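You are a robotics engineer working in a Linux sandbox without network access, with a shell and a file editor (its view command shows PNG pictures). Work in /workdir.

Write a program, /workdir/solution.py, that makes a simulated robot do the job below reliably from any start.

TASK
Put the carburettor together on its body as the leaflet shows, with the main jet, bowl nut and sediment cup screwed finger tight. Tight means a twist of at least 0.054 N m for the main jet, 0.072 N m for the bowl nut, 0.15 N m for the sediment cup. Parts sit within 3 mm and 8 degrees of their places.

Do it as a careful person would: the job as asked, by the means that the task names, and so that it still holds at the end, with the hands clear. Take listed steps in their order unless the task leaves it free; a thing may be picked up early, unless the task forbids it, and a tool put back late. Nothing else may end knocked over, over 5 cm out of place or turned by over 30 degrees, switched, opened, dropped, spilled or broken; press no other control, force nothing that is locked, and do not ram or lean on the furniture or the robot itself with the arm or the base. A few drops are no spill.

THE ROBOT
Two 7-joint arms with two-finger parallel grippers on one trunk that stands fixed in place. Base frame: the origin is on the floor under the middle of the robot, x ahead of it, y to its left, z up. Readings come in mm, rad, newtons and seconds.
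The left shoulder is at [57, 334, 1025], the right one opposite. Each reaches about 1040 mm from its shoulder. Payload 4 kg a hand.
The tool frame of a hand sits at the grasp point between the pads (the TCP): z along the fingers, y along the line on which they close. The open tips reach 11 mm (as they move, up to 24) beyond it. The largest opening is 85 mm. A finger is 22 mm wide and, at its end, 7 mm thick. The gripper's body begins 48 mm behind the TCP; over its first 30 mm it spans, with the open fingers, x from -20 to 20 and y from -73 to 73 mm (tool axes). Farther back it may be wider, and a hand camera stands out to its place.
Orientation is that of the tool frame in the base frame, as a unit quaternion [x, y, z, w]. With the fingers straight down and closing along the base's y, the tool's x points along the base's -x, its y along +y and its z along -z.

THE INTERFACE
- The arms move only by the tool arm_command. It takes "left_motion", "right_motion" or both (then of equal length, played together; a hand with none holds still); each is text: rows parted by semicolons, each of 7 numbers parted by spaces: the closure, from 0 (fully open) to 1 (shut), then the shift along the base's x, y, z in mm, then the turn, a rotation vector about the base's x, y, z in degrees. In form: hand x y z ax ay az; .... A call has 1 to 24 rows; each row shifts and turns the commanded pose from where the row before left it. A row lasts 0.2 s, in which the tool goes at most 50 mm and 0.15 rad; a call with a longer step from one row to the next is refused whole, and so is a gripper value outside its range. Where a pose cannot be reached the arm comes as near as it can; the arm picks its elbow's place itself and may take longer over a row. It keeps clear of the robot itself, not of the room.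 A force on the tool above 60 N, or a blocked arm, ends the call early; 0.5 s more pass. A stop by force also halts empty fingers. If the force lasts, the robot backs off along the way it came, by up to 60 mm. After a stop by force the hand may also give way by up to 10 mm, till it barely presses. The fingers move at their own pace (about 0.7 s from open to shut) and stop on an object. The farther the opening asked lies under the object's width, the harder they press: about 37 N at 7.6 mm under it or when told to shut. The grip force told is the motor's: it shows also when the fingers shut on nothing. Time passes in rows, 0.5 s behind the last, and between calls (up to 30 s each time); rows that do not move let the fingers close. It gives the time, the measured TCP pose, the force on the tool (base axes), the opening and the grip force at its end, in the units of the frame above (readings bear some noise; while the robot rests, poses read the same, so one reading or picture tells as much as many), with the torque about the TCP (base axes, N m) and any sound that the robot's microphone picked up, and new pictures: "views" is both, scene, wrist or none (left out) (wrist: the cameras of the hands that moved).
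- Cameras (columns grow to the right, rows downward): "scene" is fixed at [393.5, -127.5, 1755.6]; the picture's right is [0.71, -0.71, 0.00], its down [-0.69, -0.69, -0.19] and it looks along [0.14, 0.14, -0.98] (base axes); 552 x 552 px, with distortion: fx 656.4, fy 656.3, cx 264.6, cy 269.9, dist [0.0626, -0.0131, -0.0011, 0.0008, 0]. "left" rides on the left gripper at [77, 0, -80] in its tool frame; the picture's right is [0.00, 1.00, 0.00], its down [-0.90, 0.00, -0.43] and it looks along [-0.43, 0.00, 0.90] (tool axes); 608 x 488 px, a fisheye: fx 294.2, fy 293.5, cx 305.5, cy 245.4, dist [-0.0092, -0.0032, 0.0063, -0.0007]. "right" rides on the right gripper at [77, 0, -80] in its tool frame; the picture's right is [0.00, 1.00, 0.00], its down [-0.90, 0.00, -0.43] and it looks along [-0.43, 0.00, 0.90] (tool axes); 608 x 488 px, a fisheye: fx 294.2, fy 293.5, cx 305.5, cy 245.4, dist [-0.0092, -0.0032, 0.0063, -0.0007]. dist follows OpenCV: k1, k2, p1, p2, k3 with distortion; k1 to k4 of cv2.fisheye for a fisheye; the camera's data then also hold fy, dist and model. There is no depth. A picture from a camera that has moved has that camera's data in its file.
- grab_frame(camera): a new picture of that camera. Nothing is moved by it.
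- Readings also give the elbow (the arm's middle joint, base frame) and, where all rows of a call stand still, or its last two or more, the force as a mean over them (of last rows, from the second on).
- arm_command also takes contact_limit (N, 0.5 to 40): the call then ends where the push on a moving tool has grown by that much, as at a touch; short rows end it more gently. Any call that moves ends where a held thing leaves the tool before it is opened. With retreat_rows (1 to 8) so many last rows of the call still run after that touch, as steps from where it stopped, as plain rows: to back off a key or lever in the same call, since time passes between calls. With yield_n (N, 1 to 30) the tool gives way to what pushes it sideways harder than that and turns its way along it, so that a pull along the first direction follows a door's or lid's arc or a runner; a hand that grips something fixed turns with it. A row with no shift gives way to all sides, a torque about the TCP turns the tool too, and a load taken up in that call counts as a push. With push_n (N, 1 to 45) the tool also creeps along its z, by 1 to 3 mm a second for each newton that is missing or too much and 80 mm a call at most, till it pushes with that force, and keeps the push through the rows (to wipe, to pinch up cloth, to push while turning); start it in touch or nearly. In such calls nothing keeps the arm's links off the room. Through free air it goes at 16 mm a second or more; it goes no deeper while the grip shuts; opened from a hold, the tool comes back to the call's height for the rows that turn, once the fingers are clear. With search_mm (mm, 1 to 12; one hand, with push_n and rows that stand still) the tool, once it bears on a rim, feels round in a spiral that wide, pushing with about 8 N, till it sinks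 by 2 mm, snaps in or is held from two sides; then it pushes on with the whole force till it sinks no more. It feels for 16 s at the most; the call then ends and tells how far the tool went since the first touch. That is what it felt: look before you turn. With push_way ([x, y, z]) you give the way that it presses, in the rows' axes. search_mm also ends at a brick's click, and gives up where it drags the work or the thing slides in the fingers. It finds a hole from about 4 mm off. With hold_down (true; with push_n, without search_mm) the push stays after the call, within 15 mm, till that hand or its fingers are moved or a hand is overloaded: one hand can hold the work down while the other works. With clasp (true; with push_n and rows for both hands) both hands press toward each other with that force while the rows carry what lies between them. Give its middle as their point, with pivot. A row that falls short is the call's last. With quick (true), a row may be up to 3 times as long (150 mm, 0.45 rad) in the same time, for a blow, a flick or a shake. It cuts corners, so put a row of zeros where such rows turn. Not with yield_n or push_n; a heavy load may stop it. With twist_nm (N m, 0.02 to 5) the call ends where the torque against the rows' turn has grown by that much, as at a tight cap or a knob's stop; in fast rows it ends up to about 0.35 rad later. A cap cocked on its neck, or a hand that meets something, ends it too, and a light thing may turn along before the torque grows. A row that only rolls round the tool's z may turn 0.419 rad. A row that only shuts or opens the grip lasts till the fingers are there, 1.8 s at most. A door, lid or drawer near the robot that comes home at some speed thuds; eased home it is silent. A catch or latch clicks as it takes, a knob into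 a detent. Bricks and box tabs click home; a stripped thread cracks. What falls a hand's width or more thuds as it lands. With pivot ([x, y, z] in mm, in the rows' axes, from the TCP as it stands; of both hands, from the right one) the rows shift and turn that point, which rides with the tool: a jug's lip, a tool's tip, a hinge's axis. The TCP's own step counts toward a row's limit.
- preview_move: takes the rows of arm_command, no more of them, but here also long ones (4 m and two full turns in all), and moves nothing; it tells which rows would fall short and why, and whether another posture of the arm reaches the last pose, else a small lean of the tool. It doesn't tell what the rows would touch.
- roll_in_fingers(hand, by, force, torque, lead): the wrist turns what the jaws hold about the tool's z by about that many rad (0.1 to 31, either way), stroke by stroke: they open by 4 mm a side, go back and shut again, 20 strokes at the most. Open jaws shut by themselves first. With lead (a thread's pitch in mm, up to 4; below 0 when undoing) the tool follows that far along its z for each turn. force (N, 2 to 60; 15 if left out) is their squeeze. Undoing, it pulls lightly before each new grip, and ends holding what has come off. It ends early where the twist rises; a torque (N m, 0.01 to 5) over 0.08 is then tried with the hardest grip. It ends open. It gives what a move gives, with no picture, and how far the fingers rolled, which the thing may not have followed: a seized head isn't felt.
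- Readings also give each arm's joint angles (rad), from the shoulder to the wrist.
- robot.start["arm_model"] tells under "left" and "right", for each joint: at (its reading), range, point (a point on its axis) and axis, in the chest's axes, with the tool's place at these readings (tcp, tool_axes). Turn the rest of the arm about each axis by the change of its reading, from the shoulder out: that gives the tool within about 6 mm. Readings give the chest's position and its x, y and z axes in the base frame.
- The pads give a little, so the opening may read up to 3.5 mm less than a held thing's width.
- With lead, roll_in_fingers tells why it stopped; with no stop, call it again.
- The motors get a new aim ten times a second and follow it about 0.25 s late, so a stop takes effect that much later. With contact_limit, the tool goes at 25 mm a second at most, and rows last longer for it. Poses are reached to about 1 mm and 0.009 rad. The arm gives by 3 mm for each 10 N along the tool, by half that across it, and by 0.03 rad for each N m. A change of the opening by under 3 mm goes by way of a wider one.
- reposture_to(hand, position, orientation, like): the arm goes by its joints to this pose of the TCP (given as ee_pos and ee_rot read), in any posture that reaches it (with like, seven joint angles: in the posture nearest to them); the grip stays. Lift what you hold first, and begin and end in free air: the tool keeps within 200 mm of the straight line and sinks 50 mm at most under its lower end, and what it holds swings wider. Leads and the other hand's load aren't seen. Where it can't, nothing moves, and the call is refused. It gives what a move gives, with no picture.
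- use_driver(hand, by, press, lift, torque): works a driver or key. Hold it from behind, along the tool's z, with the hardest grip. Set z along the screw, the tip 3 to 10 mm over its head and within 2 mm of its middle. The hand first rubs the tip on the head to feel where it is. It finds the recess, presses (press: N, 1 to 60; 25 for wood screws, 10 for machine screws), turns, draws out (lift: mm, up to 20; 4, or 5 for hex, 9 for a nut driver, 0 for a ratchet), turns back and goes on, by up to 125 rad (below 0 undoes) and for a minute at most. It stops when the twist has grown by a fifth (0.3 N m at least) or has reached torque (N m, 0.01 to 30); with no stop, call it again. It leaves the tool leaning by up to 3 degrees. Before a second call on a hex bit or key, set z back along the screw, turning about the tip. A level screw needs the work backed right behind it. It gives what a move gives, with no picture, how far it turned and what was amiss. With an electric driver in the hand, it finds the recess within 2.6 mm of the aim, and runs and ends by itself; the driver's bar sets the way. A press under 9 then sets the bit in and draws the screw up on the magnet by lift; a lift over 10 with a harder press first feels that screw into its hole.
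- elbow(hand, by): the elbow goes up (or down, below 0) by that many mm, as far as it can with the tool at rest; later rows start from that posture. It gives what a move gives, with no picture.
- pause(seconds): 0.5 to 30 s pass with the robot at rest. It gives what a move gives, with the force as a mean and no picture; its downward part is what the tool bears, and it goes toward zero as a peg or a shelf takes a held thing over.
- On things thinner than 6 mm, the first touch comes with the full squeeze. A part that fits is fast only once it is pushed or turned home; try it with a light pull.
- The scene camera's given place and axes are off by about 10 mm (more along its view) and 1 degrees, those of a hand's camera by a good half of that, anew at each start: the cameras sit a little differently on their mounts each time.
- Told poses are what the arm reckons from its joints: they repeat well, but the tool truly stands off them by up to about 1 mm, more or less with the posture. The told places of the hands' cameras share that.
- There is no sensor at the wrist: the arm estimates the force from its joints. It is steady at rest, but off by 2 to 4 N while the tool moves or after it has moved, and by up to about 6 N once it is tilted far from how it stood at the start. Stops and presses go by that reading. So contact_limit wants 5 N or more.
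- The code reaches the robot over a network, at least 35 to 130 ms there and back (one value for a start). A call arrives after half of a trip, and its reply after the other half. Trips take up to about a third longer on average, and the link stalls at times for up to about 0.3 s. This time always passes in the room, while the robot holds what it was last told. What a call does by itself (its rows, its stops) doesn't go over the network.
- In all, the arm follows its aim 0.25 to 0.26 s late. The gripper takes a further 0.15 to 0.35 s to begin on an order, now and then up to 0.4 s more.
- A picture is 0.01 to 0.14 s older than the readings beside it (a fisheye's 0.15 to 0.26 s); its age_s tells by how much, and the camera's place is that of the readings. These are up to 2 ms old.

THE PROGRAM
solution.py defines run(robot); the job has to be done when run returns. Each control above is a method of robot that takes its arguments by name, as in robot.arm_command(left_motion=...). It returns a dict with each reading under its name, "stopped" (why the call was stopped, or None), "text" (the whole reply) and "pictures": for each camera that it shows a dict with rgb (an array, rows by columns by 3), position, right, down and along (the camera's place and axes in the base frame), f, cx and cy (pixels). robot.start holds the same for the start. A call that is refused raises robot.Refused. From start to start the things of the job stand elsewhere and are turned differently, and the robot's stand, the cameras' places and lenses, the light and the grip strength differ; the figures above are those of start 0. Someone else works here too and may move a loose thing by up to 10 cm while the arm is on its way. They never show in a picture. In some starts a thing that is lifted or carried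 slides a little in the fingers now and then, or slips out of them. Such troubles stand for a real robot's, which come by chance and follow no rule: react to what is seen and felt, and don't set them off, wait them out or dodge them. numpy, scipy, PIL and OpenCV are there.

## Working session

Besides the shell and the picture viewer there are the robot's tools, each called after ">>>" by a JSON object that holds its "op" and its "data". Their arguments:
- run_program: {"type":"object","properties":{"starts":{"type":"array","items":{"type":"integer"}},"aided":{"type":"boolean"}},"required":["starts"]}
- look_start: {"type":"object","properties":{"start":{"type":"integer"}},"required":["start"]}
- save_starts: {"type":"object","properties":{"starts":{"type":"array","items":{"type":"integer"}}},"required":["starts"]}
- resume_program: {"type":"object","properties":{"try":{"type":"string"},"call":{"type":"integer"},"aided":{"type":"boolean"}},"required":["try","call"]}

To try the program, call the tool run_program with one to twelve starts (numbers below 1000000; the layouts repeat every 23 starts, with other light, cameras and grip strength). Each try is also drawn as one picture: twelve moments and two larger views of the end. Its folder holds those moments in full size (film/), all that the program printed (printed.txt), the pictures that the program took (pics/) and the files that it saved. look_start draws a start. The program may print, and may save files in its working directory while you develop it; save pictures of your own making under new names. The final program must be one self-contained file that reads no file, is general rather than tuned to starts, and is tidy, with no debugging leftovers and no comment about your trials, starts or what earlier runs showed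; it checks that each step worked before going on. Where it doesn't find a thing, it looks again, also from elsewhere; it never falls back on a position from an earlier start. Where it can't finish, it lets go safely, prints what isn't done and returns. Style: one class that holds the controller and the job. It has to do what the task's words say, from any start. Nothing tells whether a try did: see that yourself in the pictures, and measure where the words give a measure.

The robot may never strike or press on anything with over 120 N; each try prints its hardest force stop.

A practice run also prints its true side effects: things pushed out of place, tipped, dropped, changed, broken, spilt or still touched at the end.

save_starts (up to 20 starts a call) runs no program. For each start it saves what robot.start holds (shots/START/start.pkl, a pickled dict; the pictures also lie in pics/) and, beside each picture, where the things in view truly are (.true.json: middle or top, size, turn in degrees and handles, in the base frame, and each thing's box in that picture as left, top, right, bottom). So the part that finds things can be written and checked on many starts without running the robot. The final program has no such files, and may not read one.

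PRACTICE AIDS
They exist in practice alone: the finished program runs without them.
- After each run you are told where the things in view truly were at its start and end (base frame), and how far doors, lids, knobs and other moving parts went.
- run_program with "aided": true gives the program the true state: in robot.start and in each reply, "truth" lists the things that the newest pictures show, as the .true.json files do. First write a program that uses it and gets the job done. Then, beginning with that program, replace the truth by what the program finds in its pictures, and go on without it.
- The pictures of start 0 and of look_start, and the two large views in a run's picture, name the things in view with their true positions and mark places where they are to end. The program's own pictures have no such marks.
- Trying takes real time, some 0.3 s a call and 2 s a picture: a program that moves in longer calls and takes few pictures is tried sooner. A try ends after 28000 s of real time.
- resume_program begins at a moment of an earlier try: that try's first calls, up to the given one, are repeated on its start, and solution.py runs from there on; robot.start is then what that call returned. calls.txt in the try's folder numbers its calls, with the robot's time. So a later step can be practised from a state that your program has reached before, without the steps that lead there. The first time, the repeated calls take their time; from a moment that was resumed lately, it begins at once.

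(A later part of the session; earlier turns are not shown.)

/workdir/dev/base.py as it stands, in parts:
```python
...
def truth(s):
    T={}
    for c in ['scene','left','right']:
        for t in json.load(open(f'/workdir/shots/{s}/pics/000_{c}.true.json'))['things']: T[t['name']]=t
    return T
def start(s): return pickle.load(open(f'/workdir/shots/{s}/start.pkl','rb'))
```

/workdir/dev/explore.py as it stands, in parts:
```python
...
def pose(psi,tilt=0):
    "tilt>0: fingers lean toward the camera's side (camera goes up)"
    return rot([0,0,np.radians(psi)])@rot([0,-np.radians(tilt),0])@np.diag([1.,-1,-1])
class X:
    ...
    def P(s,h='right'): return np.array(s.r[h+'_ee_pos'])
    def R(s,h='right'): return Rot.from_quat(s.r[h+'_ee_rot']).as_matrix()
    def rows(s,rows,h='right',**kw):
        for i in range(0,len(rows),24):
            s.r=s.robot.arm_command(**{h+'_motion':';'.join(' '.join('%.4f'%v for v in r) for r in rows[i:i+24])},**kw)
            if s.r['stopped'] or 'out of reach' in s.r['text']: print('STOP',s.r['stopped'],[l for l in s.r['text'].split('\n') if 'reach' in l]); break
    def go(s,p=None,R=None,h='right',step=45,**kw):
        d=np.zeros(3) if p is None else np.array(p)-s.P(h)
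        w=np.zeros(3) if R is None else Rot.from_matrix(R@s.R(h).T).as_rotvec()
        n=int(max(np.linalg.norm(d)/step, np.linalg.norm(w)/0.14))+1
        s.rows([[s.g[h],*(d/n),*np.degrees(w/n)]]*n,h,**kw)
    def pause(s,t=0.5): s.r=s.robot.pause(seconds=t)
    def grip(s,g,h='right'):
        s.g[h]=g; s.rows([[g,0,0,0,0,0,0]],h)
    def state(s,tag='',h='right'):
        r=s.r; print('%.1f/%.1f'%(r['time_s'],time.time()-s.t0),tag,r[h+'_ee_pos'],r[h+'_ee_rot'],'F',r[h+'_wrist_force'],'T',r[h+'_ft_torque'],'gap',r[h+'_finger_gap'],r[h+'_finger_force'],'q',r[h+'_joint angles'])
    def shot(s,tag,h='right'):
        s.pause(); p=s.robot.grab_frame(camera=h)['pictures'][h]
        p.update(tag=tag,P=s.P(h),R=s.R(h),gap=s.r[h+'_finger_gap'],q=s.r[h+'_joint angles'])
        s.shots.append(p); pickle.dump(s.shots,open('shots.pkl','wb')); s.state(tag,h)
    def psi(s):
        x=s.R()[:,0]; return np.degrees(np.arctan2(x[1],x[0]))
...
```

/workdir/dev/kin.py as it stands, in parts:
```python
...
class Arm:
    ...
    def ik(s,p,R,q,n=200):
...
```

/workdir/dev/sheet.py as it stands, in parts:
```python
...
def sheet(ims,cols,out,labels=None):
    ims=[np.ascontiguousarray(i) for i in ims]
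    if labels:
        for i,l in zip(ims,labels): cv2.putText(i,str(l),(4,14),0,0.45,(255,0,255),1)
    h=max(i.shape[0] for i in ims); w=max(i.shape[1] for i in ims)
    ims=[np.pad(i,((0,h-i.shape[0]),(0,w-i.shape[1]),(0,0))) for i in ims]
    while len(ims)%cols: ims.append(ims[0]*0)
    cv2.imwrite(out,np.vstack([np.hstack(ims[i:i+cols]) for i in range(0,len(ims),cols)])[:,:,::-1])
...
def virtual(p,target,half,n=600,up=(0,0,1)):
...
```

```bash
cd /workdir; cat dev/ba.py; cat dev/meas.py; cat dev/sheet.py; ls v
```

```text
from base import *
from scipy.optimize import least_squares
from scipy.sparse import lil_matrix
import sys
def rot(v): return Rot.from_rotvec(v).as_matrix()
def tracks(S):
    sift=cv2.SIFT_create(contrastThreshold=0.015, enable_precise_upscale=True); F=[]
    for s in S:
        g=cv2.cvtColor(s['rgb'],cv2.COLOR_RGB2GRAY); m=np.zeros_like(g); cv2.circle(m,(305,245),300,255,-1); m[285:,:]=0; m[285:400,225:410]=255
        k,d=sift.detectAndCompute(g,m); F.append((np.array([a.pt for a in k]),d))
    par={}
    def find(a):
        while par.setdefault(a,a)!=a: a=par[a]
        return a
    bf=cv2.BFMatcher()
    for i in range(len(S)):
        for j in range(i):
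            ms=[a for a,b in bf.knnMatch(F[i][1],F[j][1],k=2) if a.distance<0.7*b.distance]
            if not ms: continue
            a=np.array([m.queryIdx for m in ms]); b=np.array([m.trainIdx for m in ms])
            da=rays(S[i],F[i][0][a]); db=rays(S[j],F[j][0][b]); t=np.array(S[j]['position'])-S[i]['position']
            n=np.cross(da,db); ok=abs(n@t)/np.linalg.norm(n,axis=1)<14
            for x,y in zip(a[ok],b[ok]): par[find((i,x))]=find((j,y))
    T={}
    for a in list(par): T.setdefault(find(a),[]).append(a)
    obs=[];X=[]
    for t in T.values():
        if len(t)<4 or len({a[0] for a in t})<len(t): continue
        A=np.zeros((3,3)); b=np.zeros(3)
        for i,k in t:
            d=rays(S[i],F[i][0][k]); M=np.eye(3)-np.outer(d,d); A+=M; b+=M@S[i]['position']
        x=np.linalg.solve(A,b)
        if not 720<x[2]<1000: continue
        if max(np.linalg.norm(project(S[i],x)-F[i][0][k]) for i,k in t)>25: continue
        for i,k in t: obs.append((i,len(X),*F[i][0][k]))
        X.append(x)
    return np.array(obs),np.array(X)
def solve(S,obs,X,intr=False,sp=0.3,sr=0.001):
    n=len(S); I=obs[:,0].astype(int); J=obs[:,1].astype(int)
    def cams(x):
        out=[]
        for i,s in enumerate(S):
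            e=x[12+6*i:18+6*i]; p=dict(s)
            R=rot(e[:3])@s['R']@rot(x[:3])@s['R'].T@camR(s); t=np.array(s['position'])+s['R']@x[3:6]+e[3:]
            p.update(right=R[:,0],down=R[:,1],along=R[:,2],position=t,f=s['f']*(1+x[6]),fy=s['fy']*(1+x[6]+x[9]),cx=s['cx']+x[7],cy=s['cy']+x[8],dist=np.array(s['dist'])+[x[10],x[11],0,0]); out.append(p)
        return out
    k=12+6*n
    def f(x):
        C=cams(x); P=x[k:].reshape(-1,3); r=np.zeros((len(obs),2))
        for i in range(n): r[I==i]=project(C[i],P[J[I==i]])-obs[I==i,2:]
        return np.r_[r.ravel()/0.4,x[:6]/[.02,.02,.02,10,10,10],x[6:12]/(np.array([.02,5,5,.01,.02,.02])*(1 if intr else 1e-4)),(x[12:k].reshape(-1,6)/[sr,sr,sr,sp,sp,sp]).ravel()]
    x=np.r_[np.zeros(k),X.ravel()]
    Sp=lil_matrix((2*len(obs)+k,len(x)),dtype=int)
    for o in range(len(obs)):
        Sp[2*o:2*o+2,:12]=1; Sp[2*o:2*o+2,12+6*I[o]:18+6*I[o]]=1; Sp[2*o:2*o+2,k+3*J[o]:k+3*J[o]+3]=1
    for i in range(k): Sp[2*len(obs)+i,i]=1
    from scipy.optimize._numdiff import approx_derivative, group_columns
    import scipy.sparse as sps, scipy.sparse.linalg as spl
    g=group_columns(Sp)
    for it in range(14):
        r=f(x); Jm=approx_derivative(f,x,method='2-point',abs_step=1e-6,sparsity=(Sp,g))
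        w=np.ones(len(r)); e=np.linalg.norm(r[:2*len(obs)].reshape(-1,2),axis=1); c=max(1.5,20*0.6**it); w[:2*len(obs)]=np.repeat(1/(1+(e/c)**2),2)
        H=(Jm.T@sps.diags(w)@Jm+1e-6*sps.eye(len(x))).tocsc(); x=x-spl.spsolve(H,Jm.T@(w*r))
    print('median px',np.median(e)*0.4,'rot deg',np.degrees(x[:3]).round(2),'t',x[3:6].round(2),'intr',x[6:12].round(4))
    return x,cams(x),x[k:].reshape(-1,3),x[12:k].reshape(-1,6)
if __name__=='__main__':
    S=pickle.load(open(sys.argv[1]+'/shots.pkl','rb')); S=[S[0]]+S[10:]
    for s in S[:6]: print((s['R'].T@(s['position']-s['P'])).round(2),(s['R'].T@camR(s))[:,2].round(4))
    obs,X=tracks(S); print(len(obs),len(X))
    solve(S,obs,X,True)
    x,C,X,E=solve(S,obs,X)
    for s,e in zip(S,E): print(s['tag'],np.degrees(e[:3]).round(2),e[3:].round(2))
    print(np.sort(X[:,2][X[:,2]<750]).round(1))
    pickle.dump(C,open('C18.pkl','wb'))
from sheet import *
from scipy.optimize import minimize
from scipy.ndimage import map_coordinates, maximum_filter
def grads(p,s=0.7):
    if 'G' not in p:
        L=cv2.GaussianBlur(p["rgb"].astype(np.float32),(0,0),s)/130
        p['G']=np.dstack([cv2.Sobel(L,-1,1,0)/8,cv2.Sobel(L,-1,0,1)/8])
    return p['G']
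def samp(G,uv):
    sh=uv.shape[:-1]; uv=uv.reshape(-1,2).astype(np.float32); n=len(uv); pad=(-n)%1000
    uv=np.pad(uv,((0,pad),(0,0))).reshape(-1,1000,2)
    o=np.concatenate([cv2.remap(np.ascontiguousarray(G[...,i:i+3]),uv[...,0],uv[...,1],cv2.INTER_CUBIC) for i in range(0,G.shape[2],3)],-1)
    return o.reshape(-1,G.shape[2])[:n].reshape(*sh,-1)
def energy(C,X,T):
    e=0
    for p in C:
        uv=project(p,X); t=project(p,X+0.05*T)-uv; t/=np.linalg.norm(t,axis=-1,keepdims=True)
        g=samp(grads(p),uv); gn=np.linalg.norm(g[...,:3]*t[...,1:]-g[...,3:]*t[...,:1],axis=-1); gt=np.linalg.norm(g[...,:3]*t[...,:1]+g[...,3:]*t[...,1:],axis=-1)
        e=e+np.sqrt(gn+0.002)-np.sqrt(gt+0.002)
    return e.mean(-1)/len(C)
A=np.linspace(0,2*np.pi,48,endpoint=False); CS=np.stack([np.cos(A),np.sin(A),0*A],-1); TN=np.stack([-np.sin(A),np.cos(A),0*A],-1)
def fitcircle(C,c,r):
    f=lambda x:-energy(C,x[:3]+x[3]*CS,TN)
    x0=np.r_[c,r]; best=None
    o=minimize(f,x0,method='Nelder-Mead',options=dict(initial_simplex=np.vstack([x0,x0+0.5*np.eye(4)]),xatol=.01,fatol=1e-5))
    return o.x.round(2),round(-o.fun,3)
def profile(C,c,rs,zs,out=None,n=12):
    X=np.array([c[0],c[1],0])+rs[None,:,None,None]*CS+zs[:,None,None,None]*np.array([0,0,1.])
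    E=energy(C,X,TN)
    pk=np.argwhere((E==maximum_filter(E,5))); pk=sorted(pk,key=lambda a:-E[tuple(a)])[:n]
    print([(round(float(rs[j]),1),round(float(zs[i]),1),round(float(E[i,j]),2)) for i,j in pk])
    return E
def tri(C,uvs):
    A=np.zeros((3,3)); b=np.zeros(3)
    for p,u in zip(C,uvs):
        d=rays(p,u); M=np.eye(3)-np.outer(d,d); A+=M; b+=M@p['position']
    return np.linalg.solve(A,b)
def fitline(C,a,b):
    a=np.array(a,float);b=np.array(b,float); T=(b-a)/np.linalg.norm(b-a); n1=np.cross(T,[0,0,1.]) if abs(T[2])<.5 else np.array([1.,0,0]); n2=np.cross(T,n1)
    X=a+np.linspace(0,1,20)[:,None]*(b-a); g=np.arange(-3,3.01,.1)
    E=energy(C,X+g[:,None,None,None]*n1+g[None,:,None,None]*n2,T); i,j=np.unravel_index(E.argmax(),E.shape)
    return ((a+b)/2+g[i]*n1+g[j]*n2).round(2),E.max().round(3)
def rot(v): return Rot.from_rotvec(v).as_matrix()
def corrected(S,x):
    out=[]
    for s in S:
        p=dict(s); R=s['R']@rot(x[:3])@s['R'].T@camR(s); t=np.array(s['position'])+s['R']@x[3:6]
        p.update(right=R[:,0],down=R[:,1],along=R[:,2],position=t); out.append(p)
    return out
X18=np.r_[np.radians([-0.02,0.08,-0.09]),-3.7,-5.07,1.65]
import sys,pickle,cv2,numpy as np
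def sheet(ims,cols,out,labels=None):
    ims=[np.ascontiguousarray(i) for i in ims]
    if labels:
        for i,l in zip(ims,labels): cv2.putText(i,str(l),(4,14),0,0.45,(255,0,255),1)
    h=max(i.shape[0] for i in ims); w=max(i.shape[1] for i in ims)
    ims=[np.pad(i,((0,h-i.shape[0]),(0,w-i.shape[1]),(0,0))) for i in ims]
    while len(ims)%cols: ims.append(ims[0]*0)
    cv2.imwrite(out,np.vstack([np.hstack(ims[i:i+cols]) for i in range(0,len(ims),cols)])[:,:,::-1])
def zoom(im,c,r,k):
    M=np.float32([[k,0,(r-c[0])*k],[0,k,(r-c[1])*k]]); return cv2.warpAffine(im,M,(int(2*r*k),int(2*r*k)),flags=cv2.INTER_CUBIC)
from base import *
def virtual(p,target,half,n=600,up=(0,0,1)):
    "pinhole crop looking at target, half = half width in mm at the target"
    t=np.array(p['position'],float); z=np.array(target)-t; D=np.linalg.norm(z); z/=D
    x=np.cross(z,up); 
    if np.linalg.norm(x)<0.05: x=np.cross(z,(1,0,0))
    x/=np.linalg.norm(x); y=np.cross(z,x)
    a=(np.arange(n)-n/2+.5)/n*2*half
    G=np.array(target)+a[None,:,None]*x+a[:,None,None]*y
    m=project(p,G).astype(np.float32)
    im=cv2.remap(p['rgb'],m[...,0],m[...,1],cv2.INTER_CUBIC)
    def pr(X):
        d=np.asarray(X,float)-t; s=D/(d@z); return np.stack([(d@x*s/half+1)*n/2-.5,(d@y*s/half+1)*n/2-.5],-1)
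    return im,pr
def draw(im,uv,col=(255,0,0)):
    for u in np.reshape(uv,(-1,2)):
        if np.isfinite(u).all() and abs(u).max()<5000: cv2.circle(im,(int(u[0]*16),int(u[1]*16)),12,col,-1,cv2.LINE_AA,4)
def ortho(p,c,z,half,n=600):
    a=(np.arange(n)-n/2+.5)/n*2*half
    G=np.stack(np.broadcast_arrays(c[0]-a[:,None],c[1]-a[None,:],z+0.),-1); m=project(p,G).astype(np.float32)
    return cv2.remap(p['rgb'],m[...,0],m[...,1],cv2.INTER_CUBIC)
a.png
b.png
c.png
s0.png
sc0.png
sc1.png
sc2.png
sc3.png
```

View /workdir/start0/pics/000_scene.png

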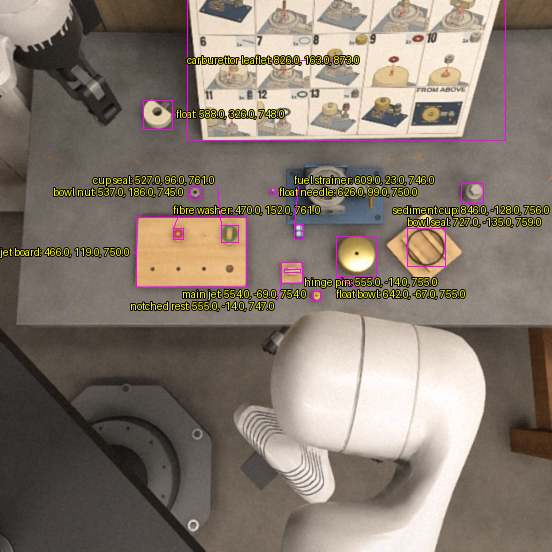

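```bash
cd /workdir; ls runs/005_start18 runs/004_start18 runs/005_start18/pics | head -100; python -c "
import sys; sys.path.insert(0,'dev')
from base import *
for k,t in truth(18).items(): print(k,{a:b for a,b in t.items() if a not in ('name','box')})
"
```

```text
runs/004_start18:
calls.txt
film
film.png
pics
printed.txt
shots.pkl
solution.py

runs/005_start18:
calls.txt
film
film.png
pics
printed.txt
shots.pkl
solution.py

runs/005_start18/pics:
000_left.json
000_left.png
000_right.json
000_right.png
000_scene.json
000_scene.png
009_right.json
009_right.png
013_right.json
013_right.png
016_right.json
016_right.png
022_right.json
022_right.png
026_right.json
026_right.png
032_right.json
032_right.png
036_right.json
036_right.png
039_right.json
039_right.png
045_right.json
045_right.png
049_right.json
049_right.png
055_right.json
055_right.png
059_right.json
059_right.png
062_right.json
062_right.png
068_right.json
068_right.png
072_right.json
072_right.png
078_right.json
078_right.png
082_right.json
082_right.png
085_right.json
085_right.png
091_right.json
091_right.png
095_right.json
095_right.png
101_right.json
101_right.png
104_right.json
104_right.png
108_right.json
108_right.png
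114_right.json
114_right.png
117_right.json
117_right.png
123_right.json
123_right.png
127_right.json
127_right.png
130_right.json
130_right.png
136_right.json
136_right.png
139_right.json
139_right.png
145_right.json
145_right.png
148_right.json
148_right.png
152_right.json
152_right.png
157_right.json
157_right.png
161_right.json
161_right.png
166_right.json
166_right.png
170_right.json
170_right.png
173_right.json
emulsion tube {'centre': [425.0, -86.0, 750.0], 'size': [6.0, 6.0, 20.0], 'yaw': 176.0, 'tilt': 0, 'foot_top_z': [740.0, 760.0]}
float needle {'centre': [362.0, -418.0, 750.0], 'size': [6.0, 6.0, 20.0], 'yaw': -148.0, 'tilt': 0, 'foot_top_z': [740.0, 760.0]}
float {'centre': [371.0, -473.0, 748.0], 'size': [46.0, 46.0, 16.0], 'yaw': 20.0, 'tilt': 0, 'foot_top_z': [740.0, 756.0]}
hinge pin {'centre': [386.0, -357.0, 755.0], 'size': [26.0, 3.0, 3.0], 'yaw': -82.0, 'tilt': 15, 'foot_top_z': [753.0, 756.0]}
bowl seal {'centre': [386.0, -603.0, 759.0], 'size': [59.0, 59.0, 2.0], 'yaw': -59.0, 'tilt': 0, 'foot_top_z': [758.0, 760.0]}
float bowl {'centre': [530.0, -653.0, 755.0], 'size': [59.0, 59.0, 30.0], 'yaw': -161.0, 'tilt': 0, 'foot_top_z': [740.0, 770.0]}
fibre washer {'centre': [490.0, -183.0, 761.0], 'size': [16.0, 16.0, 2.0], 'yaw': -86.0, 'tilt': 0, 'foot_top_z': [760.0, 762.0]}
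fuel strainer {'centre': [364.0, -168.0, 751.0], 'size': [12.0, 12.0, 22.0], 'yaw': 28.0, 'tilt': 0, 'foot_top_z': [740.0, 762.0]}
cup seal {'centre': [496.0, -262.0, 761.0], 'size': [27.0, 27.0, 2.0], 'yaw': -86.0, 'tilt': 0, 'foot_top_z': [760.0, 762.0]}
main jet {'centre': [476.0, -74.0, 754.0], 'size': [12.0, 14.0, 28.0], 'yaw': 4.0, 'tilt': 0, 'foot_top_z': [740.0, 768.0]}
bowl nut {'centre': [336.0, -263.0, 745.0], 'size': [14.0, 16.0, 11.0], 'yaw': -138.0, 'tilt': 0, 'foot_top_z': [740.0, 751.0]}
sediment cup {'centre': [556.0, -745.0, 756.0], 'size': [26.0, 26.0, 33.0], 'yaw': 43.0, 'tilt': 0, 'foot_top_z': [740.0, 773.0]}
seal board {'centre': [386.0, -603.0, 749.0], 'size': [84.0, 84.0, 18.0], 'yaw': -59.0, 'tilt': 0, 'foot_top_z': [740.0, 758.0]}
notched rest {'centre': [385.0, -357.0, 747.0], 'size': [32.0, 32.0, 15.0], 'yaw': -82.0, 'tilt': 0, 'foot_top_z': [740.0, 755.0]}
jet board {'centre': [465.0, -205.0, 750.0], 'size': [170.0, 110.0, 20.0], 'yaw': -86.0, 'tilt': 0, 'foot_top_z': [740.0, 760.0]}
carburettor leaflet {'centre': [690.0, -409.0, 873.0], 'size': [420.0, 193.0, 265.0], 'yaw': -90.0, 'tilt': 0, 'foot_top_z': [740.0, 1005.0]}
```

```bash
cd /workdir/dev; python -c "
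from sheet import *
C=pickle.load(open('C18.pkl','rb'))
print([c['tag'] for c in C])
ims=[virtual(p,(504.8,-430,805),62,500)[0] for p in C[1:19:3]]
sheet(ims,3,'../v/a.png')
"; ls ../runs/004_start18/pics | head -80 | tr '\n' ' '
```

```text
['grip 0.00', 'ring 0', 'ring 45', 'ring 90', 'ring 135', 'ring2 90', 'ring2 45', 'ring2 0', 'ring2 -45', 'ring2 -90', 'ring2 -135', 'tilt -90 20', 'tilt -90 -20', 'tilt 0 20', 'tilt 0 -20', 'tilt 90 20', 'tilt 90 -20', 'tilt 150 -25', 'tilt 150 0']
000_left.json 000_left.png 000_right.json 000_right.png 000_scene.json 000_scene.png 018_right.json 018_right.png 021_right.json 021_right.png 024_right.json 024_right.png 028_right.json 028_right.png 031_right.json 031_right.png 035_right.json 035_right.png 038_right.json 038_right.png 041_right.json 041_right.png 045_right.json 045_right.png 048_right.json 048_right.png 053_right.json 053_right.png 056_right.json 056_right.png 060_right.json 060_right.png 063_right.json 063_right.png 067_right.json 067_right.png 070_right.json 070_right.png 074_right.json 074_right.png 077_right.json 077_right.png 081_right.json 081_right.png 084_right.json 084_right.png 089_right.json 089_right.png 093_right.json 093_right.png 096_right.json 096_right.png 100_right.json 100_right.png 104_right.json 104_right.png 107_right.json 107_right.png 111_right.json 111_right.png 114_right.json 114_right.png 
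```

View /workdir/v/a.png

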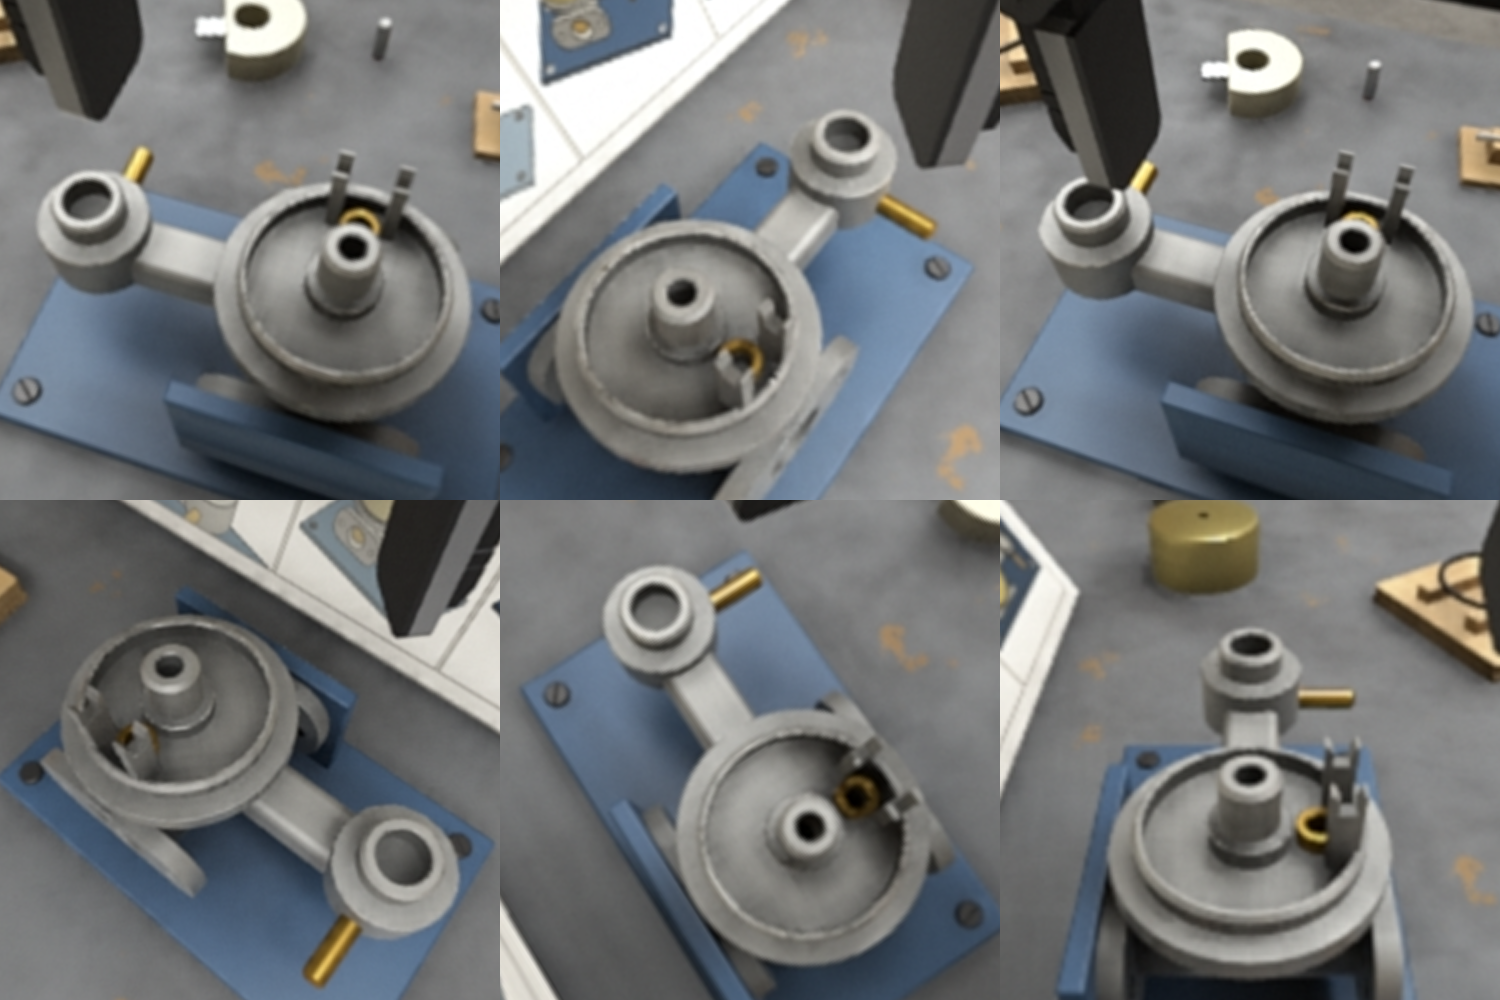

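```bash
cd /workdir/dev; cat > proto.py <<'EOF'
from explore import *
from kin import Arm
import sys
OFF=np.array([0.1,0.48])
L18=dict(post=(504.84,-405.81),boss=(504.62,-473.81),seat=(489.35,-405.76),tube=(424.7,-87.0),needle=(361.4,-418.9),jet=(476.5,-75.2),nut=(335.8,-264.5),strainer=(364.2,-169.0),cup=(556.1,-745.3),float=(369.9,-473.3),cupseal=(496.0,-263.5),washer=(489.8,-183.8),seal=(386.25,-604.3),bowl=(530.1,-654.3),pin=(385.6,-358))
L={k:np.array(v)+OFF for k,v in L18.items()}
class Pr(X):
    def __init__(s,robot):
        sys.stdout=open('log.txt','w',buffering=1)
        s.robot=robot; s.r=dict(robot.start); s.g={'left':0,'right':0}; s.shots=[]; s.t0=time.time(); s.n=0
        s.arm=Arm(pickle.load(open('/workdir/shots/18/start.pkl','rb')),'right')
        s.aim=None
    def st(s,tag=''):
        r=s.r; h='right'; R=s.R()
        print('%.0f'%r['time_s'],tag,r[h+'_ee_pos'],'psi %.1f lean %.1f'%(s.psi(),np.degrees(np.arccos(-R[2,2]))),'F',r[h+'_wrist_force'],'T',r[h+'_ft_torque'],'gap',r[h+'_finger_gap'],r[h+'_finger_force'],r['stopped'] or '')
    def say(s):
        print('   TEXT:',' | '.join(l for l in s.r['text'].split('\n') if not l.startswith(('left_','right_','chest','time_s'))))
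    def rep(s,p,R):
        az=np.arctan2(p[1]+330,p[0]-60); psi=np.arctan2(R[1,0],R[0,0])
        q,e=s.arm.ik(np.array(p,float),R,[az,0.6,0,1.6,0,1,(psi-az+np.pi)%(2*np.pi)-np.pi])
        s.r=s.robot.reposture_to(hand='right',position=list(map(float,p)),orientation=Rot.from_matrix(R).as_quat().tolist(),like=q.tolist())
    def to(s,xy,h,psi=None,**kw):
        "h: height of closed tips over the table"
        s.go([xy[0],xy[1],764+h],None if psi is None else pose(psi),**kw)
    def fine(s,xy,tol=0.25):
        for i in range(8):
            d=np.array(xy)-s.P()[:2]
            if np.hypot(*d)<tol: break
            s.rows([[s.g['right'],*(d*0.8),0,0,0,0]])
    def over(s,xy,psi,h=150):
        if s.P()[2]<764+h-5: s.to(s.P(),h)
        s.rep([xy[0],xy[1],764+h],pose(psi))
    def gap(s,w): s.grip(float(np.clip(1-w/85,0,1)))
    def down(s,d,lim=6,**kw):
        n=int(abs(d)/2)+1; s.rows([[s.g['right'],0,0,-d/n,0,0,0]]*n,contact_limit=lim,**kw)
    def pic(s,tag,names=()):
        s.pause(); g=s.robot.grab_frame(camera='right'); p=g['pictures']['right']
        p.update(tag=tag,P=s.P(),R=s.R(),gap=s.r['right_finger_gap']); s.shots.append(p); pickle.dump(s.shots,open('shots.pkl','wb')); s.st(tag)
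        for t in g.get('truth',[]):
            if any(n==t['name'] for n in names): print('   TRUE',t['name'],t['centre'],t['yaw'],t['tilt'],t['foot_top_z'])
    def pick(s,xy,psi,h,open_,close,name):
        s.over(xy,psi); s.gap(open_); s.to(xy,h+25,psi); s.to(xy,h); s.fine(xy); s.pic('at',[name]); s.gap(close); s.pic('shut',[name]); s.to(xy,h+40); s.pic('up',[name])
EOF
cat > show.py <<'EOF'
from sheet import *
import sys
S=pickle.load(open(sys.argv[1]+'/shots.pkl','rb'))
half=float(sys.argv[2]) if len(sys.argv)>2 else 40
if len(sys.argv)>3: S=[S[int(i)] for i in sys.argv[3].split(',')]
n=380 if len(S)>6 else 500
ims=[virtual(p,p['P']+p['R']@[3,4,22],half,n,up=tuple(-p['R'][:,2]))[0] for p in S]
sheet(ims,4 if len(S)>6 else 3,'/workdir/v/a.png',[p['tag'] for p in S])
EOF
cat > ../solution.py <<'EOF'
import sys; sys.path.insert(0,'/workdir/dev')
from proto import *
def run(robot):
    x=Pr(robot)
    x.go([300,350,1150],h='left')
    N='emulsion tube'
    x.pick(L['tube'],0,12,25,0,N)
    x.over(L['post'],0); x.to(L['post'],95,0); x.fine(L['post']); x.pic('above',[N])
    x.down(13); x.pic('down',[N]); x.say()
    x.gap(14); x.pic('open',[N]); x.to(L['post'],120); x.pic('up',[N])
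EOF
```

```text
(no output)
```

>>> {"op": "run_program", "data": {"starts": [18], "aided": true}}

```text
start 18: the program ran to its end; ended at 44 s after 43 calls; force stops 0; side effects: none; picture: runs/007_start18/film.png
truly, at the start (base frame, mm): emulsion tube middle [425.0, -86.0, 750.0], turned 176.0 degrees; float needle middle [362.0, -418.0, 750.0], turned -148.0 degrees; float middle [371.0, -473.0, 748.0], turned 20.0 degrees; hinge pin middle [386.0, -357.0, 755.0], turned -82.0 degrees; bowl seal middle [386.0, -603.0, 759.0], turned -59.0 degrees; float bowl middle [530.0, -653.0, 755.0], turned -161.0 degrees; fibre washer middle [490.0, -183.0, 761.0], turned -86.0 degrees; fuel strainer middle [364.0, -168.0, 751.0], turned 28.0 degrees; cup seal middle [496.0, -262.0, 761.0], turned -86.0 degrees; main jet middle [476.0, -74.0, 754.0], turned 4.0 degrees; bowl nut middle [336.0, -263.0, 745.0], turned -138.0 degrees; sediment cup middle [556.0, -745.0, 756.0], turned 43.0 degrees; seal board middle [386.0, -603.0, 749.0], turned -59.0 degrees; notched rest middle [385.0, -357.0, 747.0], turned -82.0 degrees; jet board middle [465.0, -205.0, 750.0], turned -86.0 degrees; carburettor leaflet middle [690.0, -409.0, 873.0], turned -90.0 degrees
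truly, at the end (base frame, mm): float needle middle [362.0, -418.0, 750.0], turned -148.0 degrees; float middle [371.0, -473.0, 748.0], turned 20.0 degrees; hinge pin middle [386.0, -357.0, 755.0], turned -82.0 degrees; bowl seal middle [386.0, -603.0, 759.0], turned -59.0 degrees; float bowl middle [530.0, -653.0, 755.0], turned -161.0 degrees; fibre washer middle [490.0, -183.0, 761.0], turned -86.0 degrees; fuel strainer middle [364.0, -168.0, 751.0], turned 28.0 degrees; cup seal middle [496.0, -262.0, 761.0], turned -86.0 degrees; main jet middle [476.0, -74.0, 754.0], turned 4.0 degrees; bowl nut middle [336.0, -263.0, 745.0], turned -138.0 degrees; sediment cup middle [556.0, -745.0, 756.0], turned 43.0 degrees; carburettor leaflet middle [690.0, -409.0, 873.0], turned -90.0 degrees; notched rest middle [385.0, -357.0, 747.0], turned -82.0 degrees; jet board middle [465.0, -205.0, 750.0], turned -86.0 degrees; seal board middle [386.0, -603.0, 749.0], turned -59.0 degrees; door lever middle [716.0, 262.0, 1021.0], turned to -0.0 degrees (shut 0.0, open 40.0)
truly, parts that move: door lever turns from 0 (shut) to 40 (open) degrees: -0 at the start, -0 to -0 on the way, -0 at the end
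```

```bash
cd /workdir; cat runs/007_start18/log.txt; python dev/show.py runs/007_start18; tail -5 runs/007_start18/calls.txt | cut -c1-200
```

```text
20 at [425.0, -86.5, 775.7] psi -0.0 lean 0.3 F [0.1, -1.2, -1.9] T [0.15, 0.04, 0.04] gap 25.7 0.1 
   TRUE emulsion tube [425.0, -86.0, 750.0] 176.0 0 [740.0, 760.0]
22 shut [424.8, -86.3, 775.7] psi -0.0 lean 0.3 F [-0.7, -1.1, -0.1] T [0.11, -0.08, -0.03] gap 5.9 19.3 
   TRUE emulsion tube [425.0, -86.0, 750.0] 175.0 1 [740.0, 760.0]
24 up [424.3, -87.1, 816.2] psi -0.0 lean 0.3 F [-0.1, -0.1, -0.9] T [-0.03, -0.13, 0.0] gap 5.9 19.7 
   TRUE emulsion tube [424.0, -87.0, 791.0] 175.0 1 [781.0, 801.0]
36 above [504.5, -405.8, 859.1] psi 0.0 lean 0.2 F [0.3, -0.5, 1.1] T [-0.11, -0.02, -0.08] gap 5.9 19.4 
   TRUE emulsion tube [505.0, -405.0, 834.0] 175.0 1 [824.0, 844.0]
39 down [504.9, -405.5, 846.0] psi 0.0 lean 0.2 F [-0.3, -1.5, 0.1] T [0.15, -0.05, -0.09] gap 5.9 19.8 
   TRUE emulsion tube [505.0, -405.0, 820.0] 175.0 0 [810.0, 830.0]
   TEXT: 
42 open [504.9, -405.5, 846.0] psi 0.0 lean 0.2 F [-0.2, -0.6, -0.4] T [0.03, -0.03, -0.06] gap 14.0 0.0 
   TRUE emulsion tube [505.0, -405.0, 804.0] 156.0 0 [794.0, 814.0]
44 up [504.4, -405.4, 883.5] psi 0.0 lean 0.2 F [1.2, -0.1, -1.0] T [-0.08, 0.1, -0.13] gap 14.0 0.1 
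   TRUE emulsion tube [505.0, -405.0, 804.0] 156.0 0 [794.0, 814.0]
39 41.7 s pause
40 41.8 s grab_frame
41 42.5 s arm_command
42 43.6 s pause
43 43.6 s grab_frame
```

View /workdir/v/a.png

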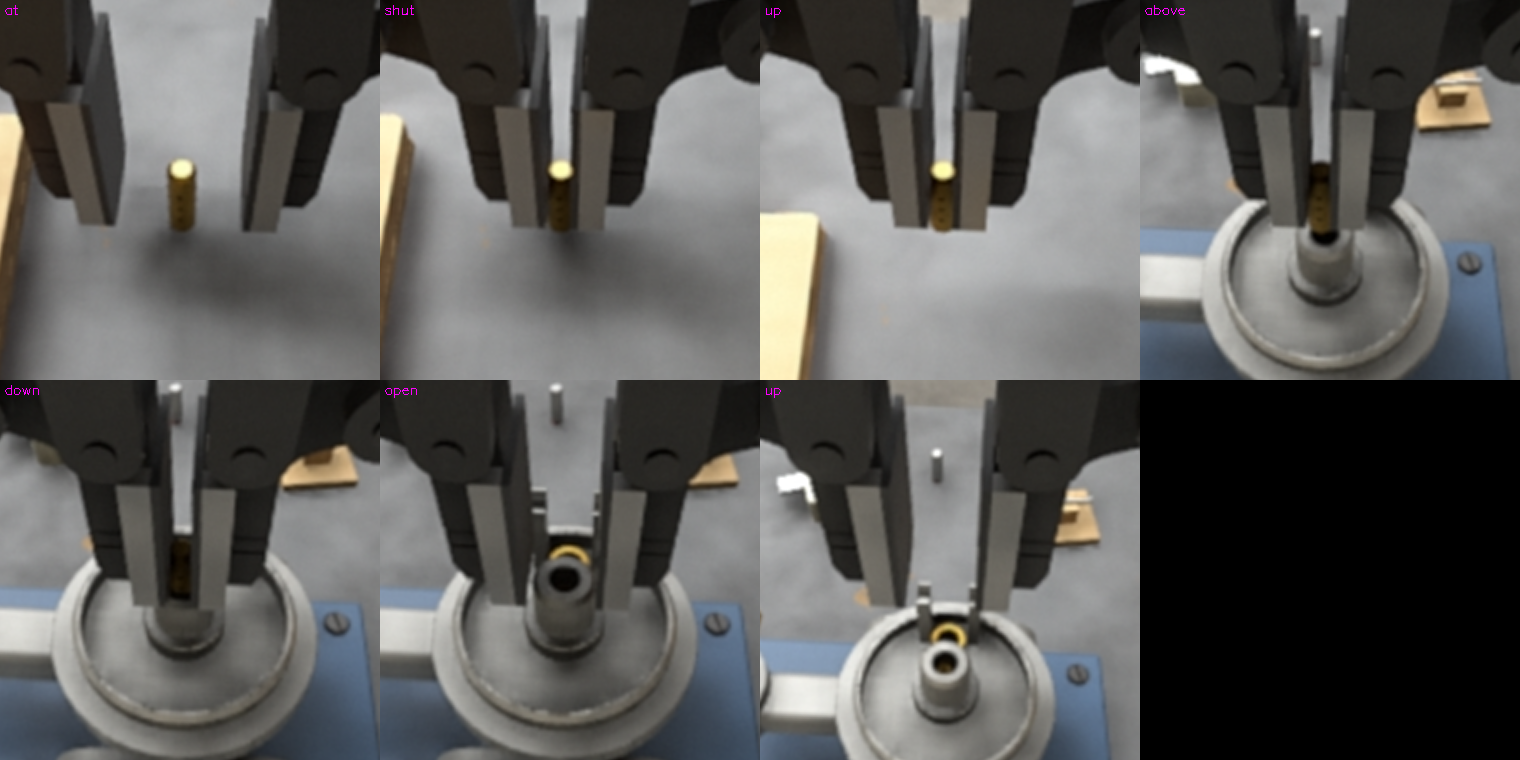

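```bash
cd /workdir; cat > solution.py <<'EOF'
import sys; sys.path.insert(0,'/workdir/dev')
from proto import *
def run(robot):
    x=Pr(robot); x.g['right']=1-14/85
    N='main jet'
    x.pick(L['jet'],34,9.5,30,0,N)
    x.over(L['post'],0); x.to(L['post'],93,0); x.fine(L['post']); x.pic('above',[N])
    x.down(10); x.pic('down',[N]); x.say()
    for i in range(3):
        x.r=robot.roll_in_fingers(hand='right',by=31,force=15,torque=0.07,lead=1.0); x.say(); t=x.r['text']; x.pic('rolled',[N])
        if 'twist' in t and 'no stop' not in t: break
EOF
```

```text
(no output)
```

>>> {"op": "resume_program", "data": {"try": "007_start18", "call": 42, "aided": true}}

```text
start 18: the program ran to its end; ended at 191 s after 41 calls; force stops 0; side effects: none; picture: runs/008_start18/film.png
truly, at the start (base frame, mm): emulsion tube middle [425.0, -86.0, 750.0], turned 176.0 degrees; float needle middle [362.0, -418.0, 750.0], turned -148.0 degrees; float middle [371.0, -473.0, 748.0], turned 20.0 degrees; hinge pin middle [386.0, -357.0, 755.0], turned -82.0 degrees; bowl seal middle [386.0, -603.0, 759.0], turned -59.0 degrees; float bowl middle [530.0, -653.0, 755.0], turned -161.0 degrees; fibre washer middle [490.0, -183.0, 761.0], turned -86.0 degrees; fuel strainer middle [364.0, -168.0, 751.0], turned 28.0 degrees; cup seal middle [496.0, -262.0, 761.0], turned -86.0 degrees; main jet middle [476.0, -74.0, 754.0], turned 4.0 degrees; bowl nut middle [336.0, -263.0, 745.0], turned -138.0 degrees; sediment cup middle [556.0, -745.0, 756.0], turned 43.0 degrees; seal board middle [386.0, -603.0, 749.0], turned -59.0 degrees; notched rest middle [385.0, -357.0, 747.0], turned -82.0 degrees; jet board middle [465.0, -205.0, 750.0], turned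 -86.0 degrees; carburettor leaflet middle [690.0, -409.0, 873.0], turned -90.0 degrees
truly, at the end (base frame, mm): float needle middle [362.0, -418.0, 750.0], turned -148.0 degrees; float middle [371.0, -473.0, 748.0], turned 20.0 degrees; hinge pin middle [386.0, -357.0, 755.0], turned -82.0 degrees; bowl seal middle [386.0, -603.0, 759.0], turned -59.0 degrees; float bowl middle [530.0, -653.0, 755.0], turned -161.0 degrees; fibre washer middle [490.0, -183.0, 761.0], turned -86.0 degrees; fuel strainer middle [364.0, -168.0, 751.0], turned 28.0 degrees; cup seal middle [496.0, -262.0, 761.0], turned -86.0 degrees; main jet middle [505.0, -405.0, 829.0], turned -23.0 degrees; bowl nut middle [336.0, -263.0, 745.0], turned -138.0 degrees; sediment cup middle [556.0, -745.0, 756.0], turned 43.0 degrees; notched rest middle [385.0, -357.0, 747.0], turned -82.0 degrees; carburettor leaflet middle [690.0, -409.0, 873.0], turned -90.0 degrees; jet board middle [465.0, -205.0, 750.0], turned -86.0 degrees; seal board middle [386.0, -603.0, 749.0], turned -59.0 degrees; door lever middle [716.0, 262.0, 1021.0], turned to -0.0 degrees (shut 0.0, open 40.0)
truly, parts that move: door lever turns from 0 (shut) to 40 (open) degrees: -0 at the start, -0 to -0 on the way, -0 at the end
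```

```bash
cd /workdir; cat runs/008_start18/log.txt; python dev/show.py runs/008_start18; tail -12 runs/008_start18/calls.txt | cut -c1-200
```

```text
57 at [476.2, -75.1, 774.1] psi 34.1 lean 0.0 F [1.3, -1.4, -1.1] T [0.24, 0.24, -0.08] gap 30.0 0.1 
   TRUE main jet [476.0, -74.0, 754.0] 4.0 0 [740.0, 768.0]
60 shut [476.2, -75.1, 774.0] psi 34.1 lean 0.0 F [1.1, -0.4, -1.2] T [0.06, 0.2, -0.09] gap 12.1 20.9 
   TRUE main jet [476.0, -74.0, 754.0] 4.0 0 [740.0, 768.0]
62 up [476.7, -74.7, 813.1] psi 34.1 lean 0.0 F [0.6, -0.5, -0.7] T [-0.05, 0.15, -0.14] gap 12.1 21.0 
   TRUE main jet [477.0, -74.0, 793.0] 4.0 0 [779.0, 807.0]
72 above [504.8, -405.4, 856.4] psi -0.2 lean 0.1 F [-1.6, 0.0, 0.0] T [-0.12, -0.27, 0.01] gap 12.1 20.8 
   TRUE main jet [505.0, -405.0, 837.0] -30.0 0 [823.0, 851.0]
STOP stopped in row 4 (right hand): the force on the tool changed by as much as was asked; the commanded pose now lies on the row's line, as far along as the tool got []
74 down [504.4, -405.3, 852.6] psi -0.2 lean 0.1 F [-1.8, 2.0, 0.5] T [-0.06, -0.04, -0.01] gap 12.1 20.9 
   TRUE main jet [505.0, -405.0, 832.0] -30.0 0 [818.0, 846.0]
   TEXT: 
   TEXT: fingers rolled: 16.406 | strokes: 6
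138 rolled [505.1, -404.7, 850.3] psi 139.9 lean 0.2 F [0.8, -0.9, 0.2] T [0.06, 0.09, -0.02] gap 19.1 0.0 
   TRUE main jet [505.0, -405.0, 830.0] 110.0 0 [816.0, 844.0]
   TEXT: fingers rolled: 8.308 | strokes: 5 | stopped: the twist at the wrist rose to the torque asked for
190 rolled [505.4, -405.2, 850.0] psi -113.0 lean 0.2 F [-0.5, -0.3, -0.8] T [-0.2, -0.08, -0.14] gap 19.1 0.1 
   TRUE main jet [505.0, -405.0, 829.0] -23.0 0 [815.0, 843.0]
72 70.8 s arm_command
73 71.8 s pause
74 71.9 s grab_frame
75 73.3 s arm_command
76 74.3 s pause
77 74.4 s grab_frame
78 136.4 s roll_in_fingers
79 137.5 s pause
80 137.5 s grab_frame
81 189.5 s roll_in_fingers
82 190.5 s pause
83 190.6 s grab_frame
```

View /workdir/v/a.png

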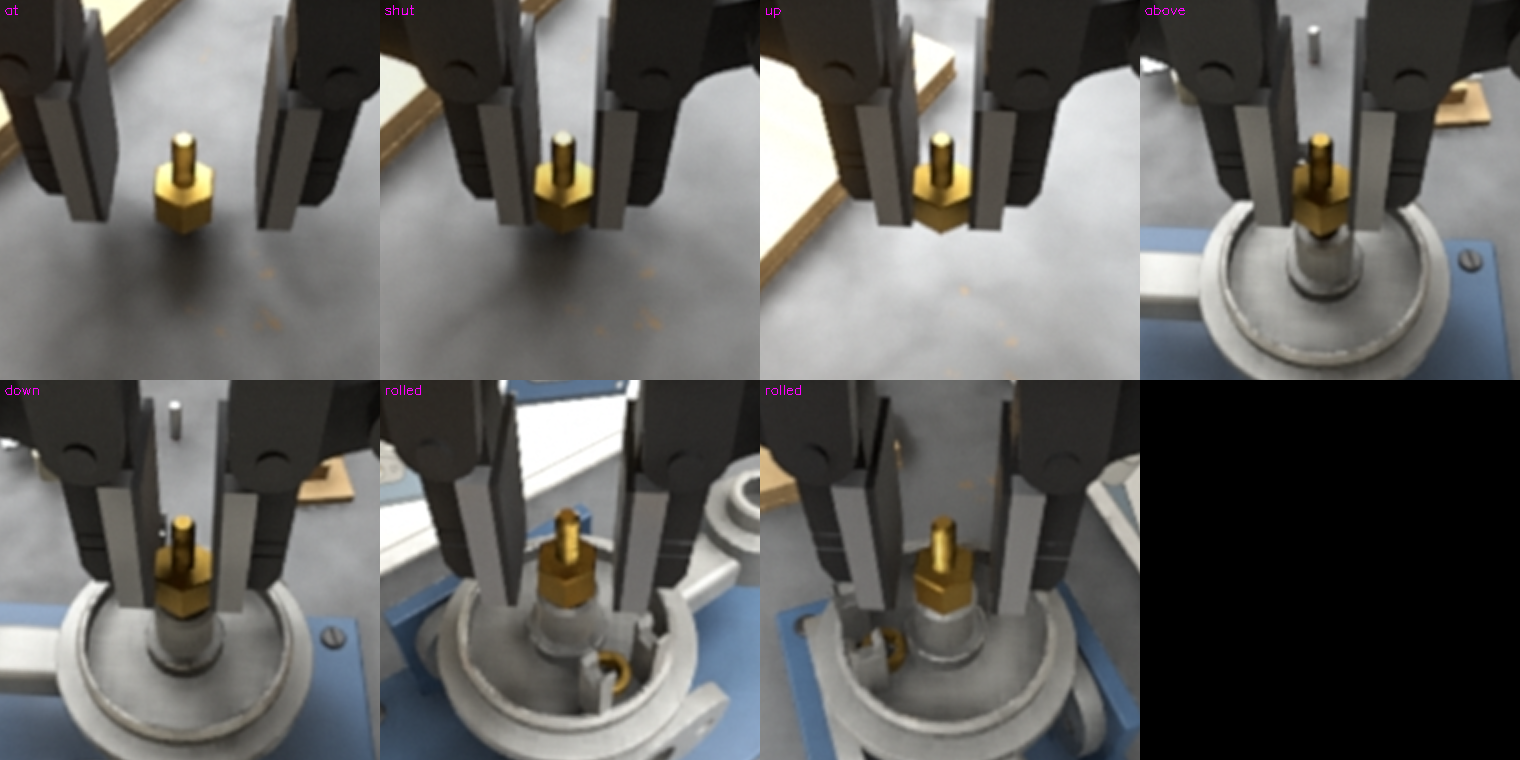

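```bash
cd /workdir; cat > solution.py <<'EOF'
import sys; sys.path.insert(0,'/workdir/dev')
from proto import *
def run(robot):
    x=Pr(robot); x.g['right']=1-19/85
    N='main jet'
    for tq in (0.07,0.08,0.1,0.14,0.2,0.3,0.45,0.7):
        x.r=robot.roll_in_fingers(hand='right',by=1.5,force=15,torque=tq,lead=0.8); print(tq); x.say(); x.pic('rolled',[N])
EOF
```

```text
(no output)
```

>>> {"op": "resume_program", "data": {"try": "008_start18", "call": 82, "aided": true}}

```text
start 18: the program ran to its end; ended at 311 s after 24 calls; force stops 0; side effects: none; picture: runs/009_start18/film.png
truly, at the start (base frame, mm): emulsion tube middle [425.0, -86.0, 750.0], turned 176.0 degrees; float needle middle [362.0, -418.0, 750.0], turned -148.0 degrees; float middle [371.0, -473.0, 748.0], turned 20.0 degrees; hinge pin middle [386.0, -357.0, 755.0], turned -82.0 degrees; bowl seal middle [386.0, -603.0, 759.0], turned -59.0 degrees; float bowl middle [530.0, -653.0, 755.0], turned -161.0 degrees; fibre washer middle [490.0, -183.0, 761.0], turned -86.0 degrees; fuel strainer middle [364.0, -168.0, 751.0], turned 28.0 degrees; cup seal middle [496.0, -262.0, 761.0], turned -86.0 degrees; main jet middle [476.0, -74.0, 754.0], turned 4.0 degrees; bowl nut middle [336.0, -263.0, 745.0], turned -138.0 degrees; sediment cup middle [556.0, -745.0, 756.0], turned 43.0 degrees; seal board middle [386.0, -603.0, 749.0], turned -59.0 degrees; notched rest middle [385.0, -357.0, 747.0], turned -82.0 degrees; jet board middle [465.0, -205.0, 750.0], turned -86.0 degrees; carburettor leaflet middle [690.0, -409.0, 873.0], turned -90.0 degrees
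truly, at the end (base frame, mm): float needle middle [362.0, -418.0, 750.0], turned -148.0 degrees; float middle [371.0, -473.0, 748.0], turned 20.0 degrees; hinge pin middle [386.0, -357.0, 755.0], turned -82.0 degrees; bowl seal middle [386.0, -603.0, 759.0], turned -59.0 degrees; float bowl middle [530.0, -653.0, 755.0], turned -161.0 degrees; fibre washer middle [490.0, -183.0, 761.0], turned -86.0 degrees; fuel strainer middle [364.0, -168.0, 751.0], turned 28.0 degrees; cup seal middle [496.0, -262.0, 761.0], turned -86.0 degrees; main jet middle [505.0, -405.0, 829.0], turned -30.0 degrees; bowl nut middle [336.0, -263.0, 745.0], turned -138.0 degrees; sediment cup middle [556.0, -745.0, 756.0], turned 43.0 degrees; notched rest middle [385.0, -357.0, 747.0], turned -82.0 degrees; carburettor leaflet middle [690.0, -409.0, 873.0], turned -90.0 degrees; jet board middle [465.0, -205.0, 750.0], turned -86.0 degrees; seal board middle [386.0, -603.0, 749.0], turned -59.0 degrees; door lever middle [716.0, 262.0, 1021.0], turned to -0.0 degrees (shut 0.0, open 40.0)
truly, parts that move: door lever turns from 0 (shut) to 40 (open) degrees: -0 at the start, -0 to -0 on the way, -0 at the end
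```

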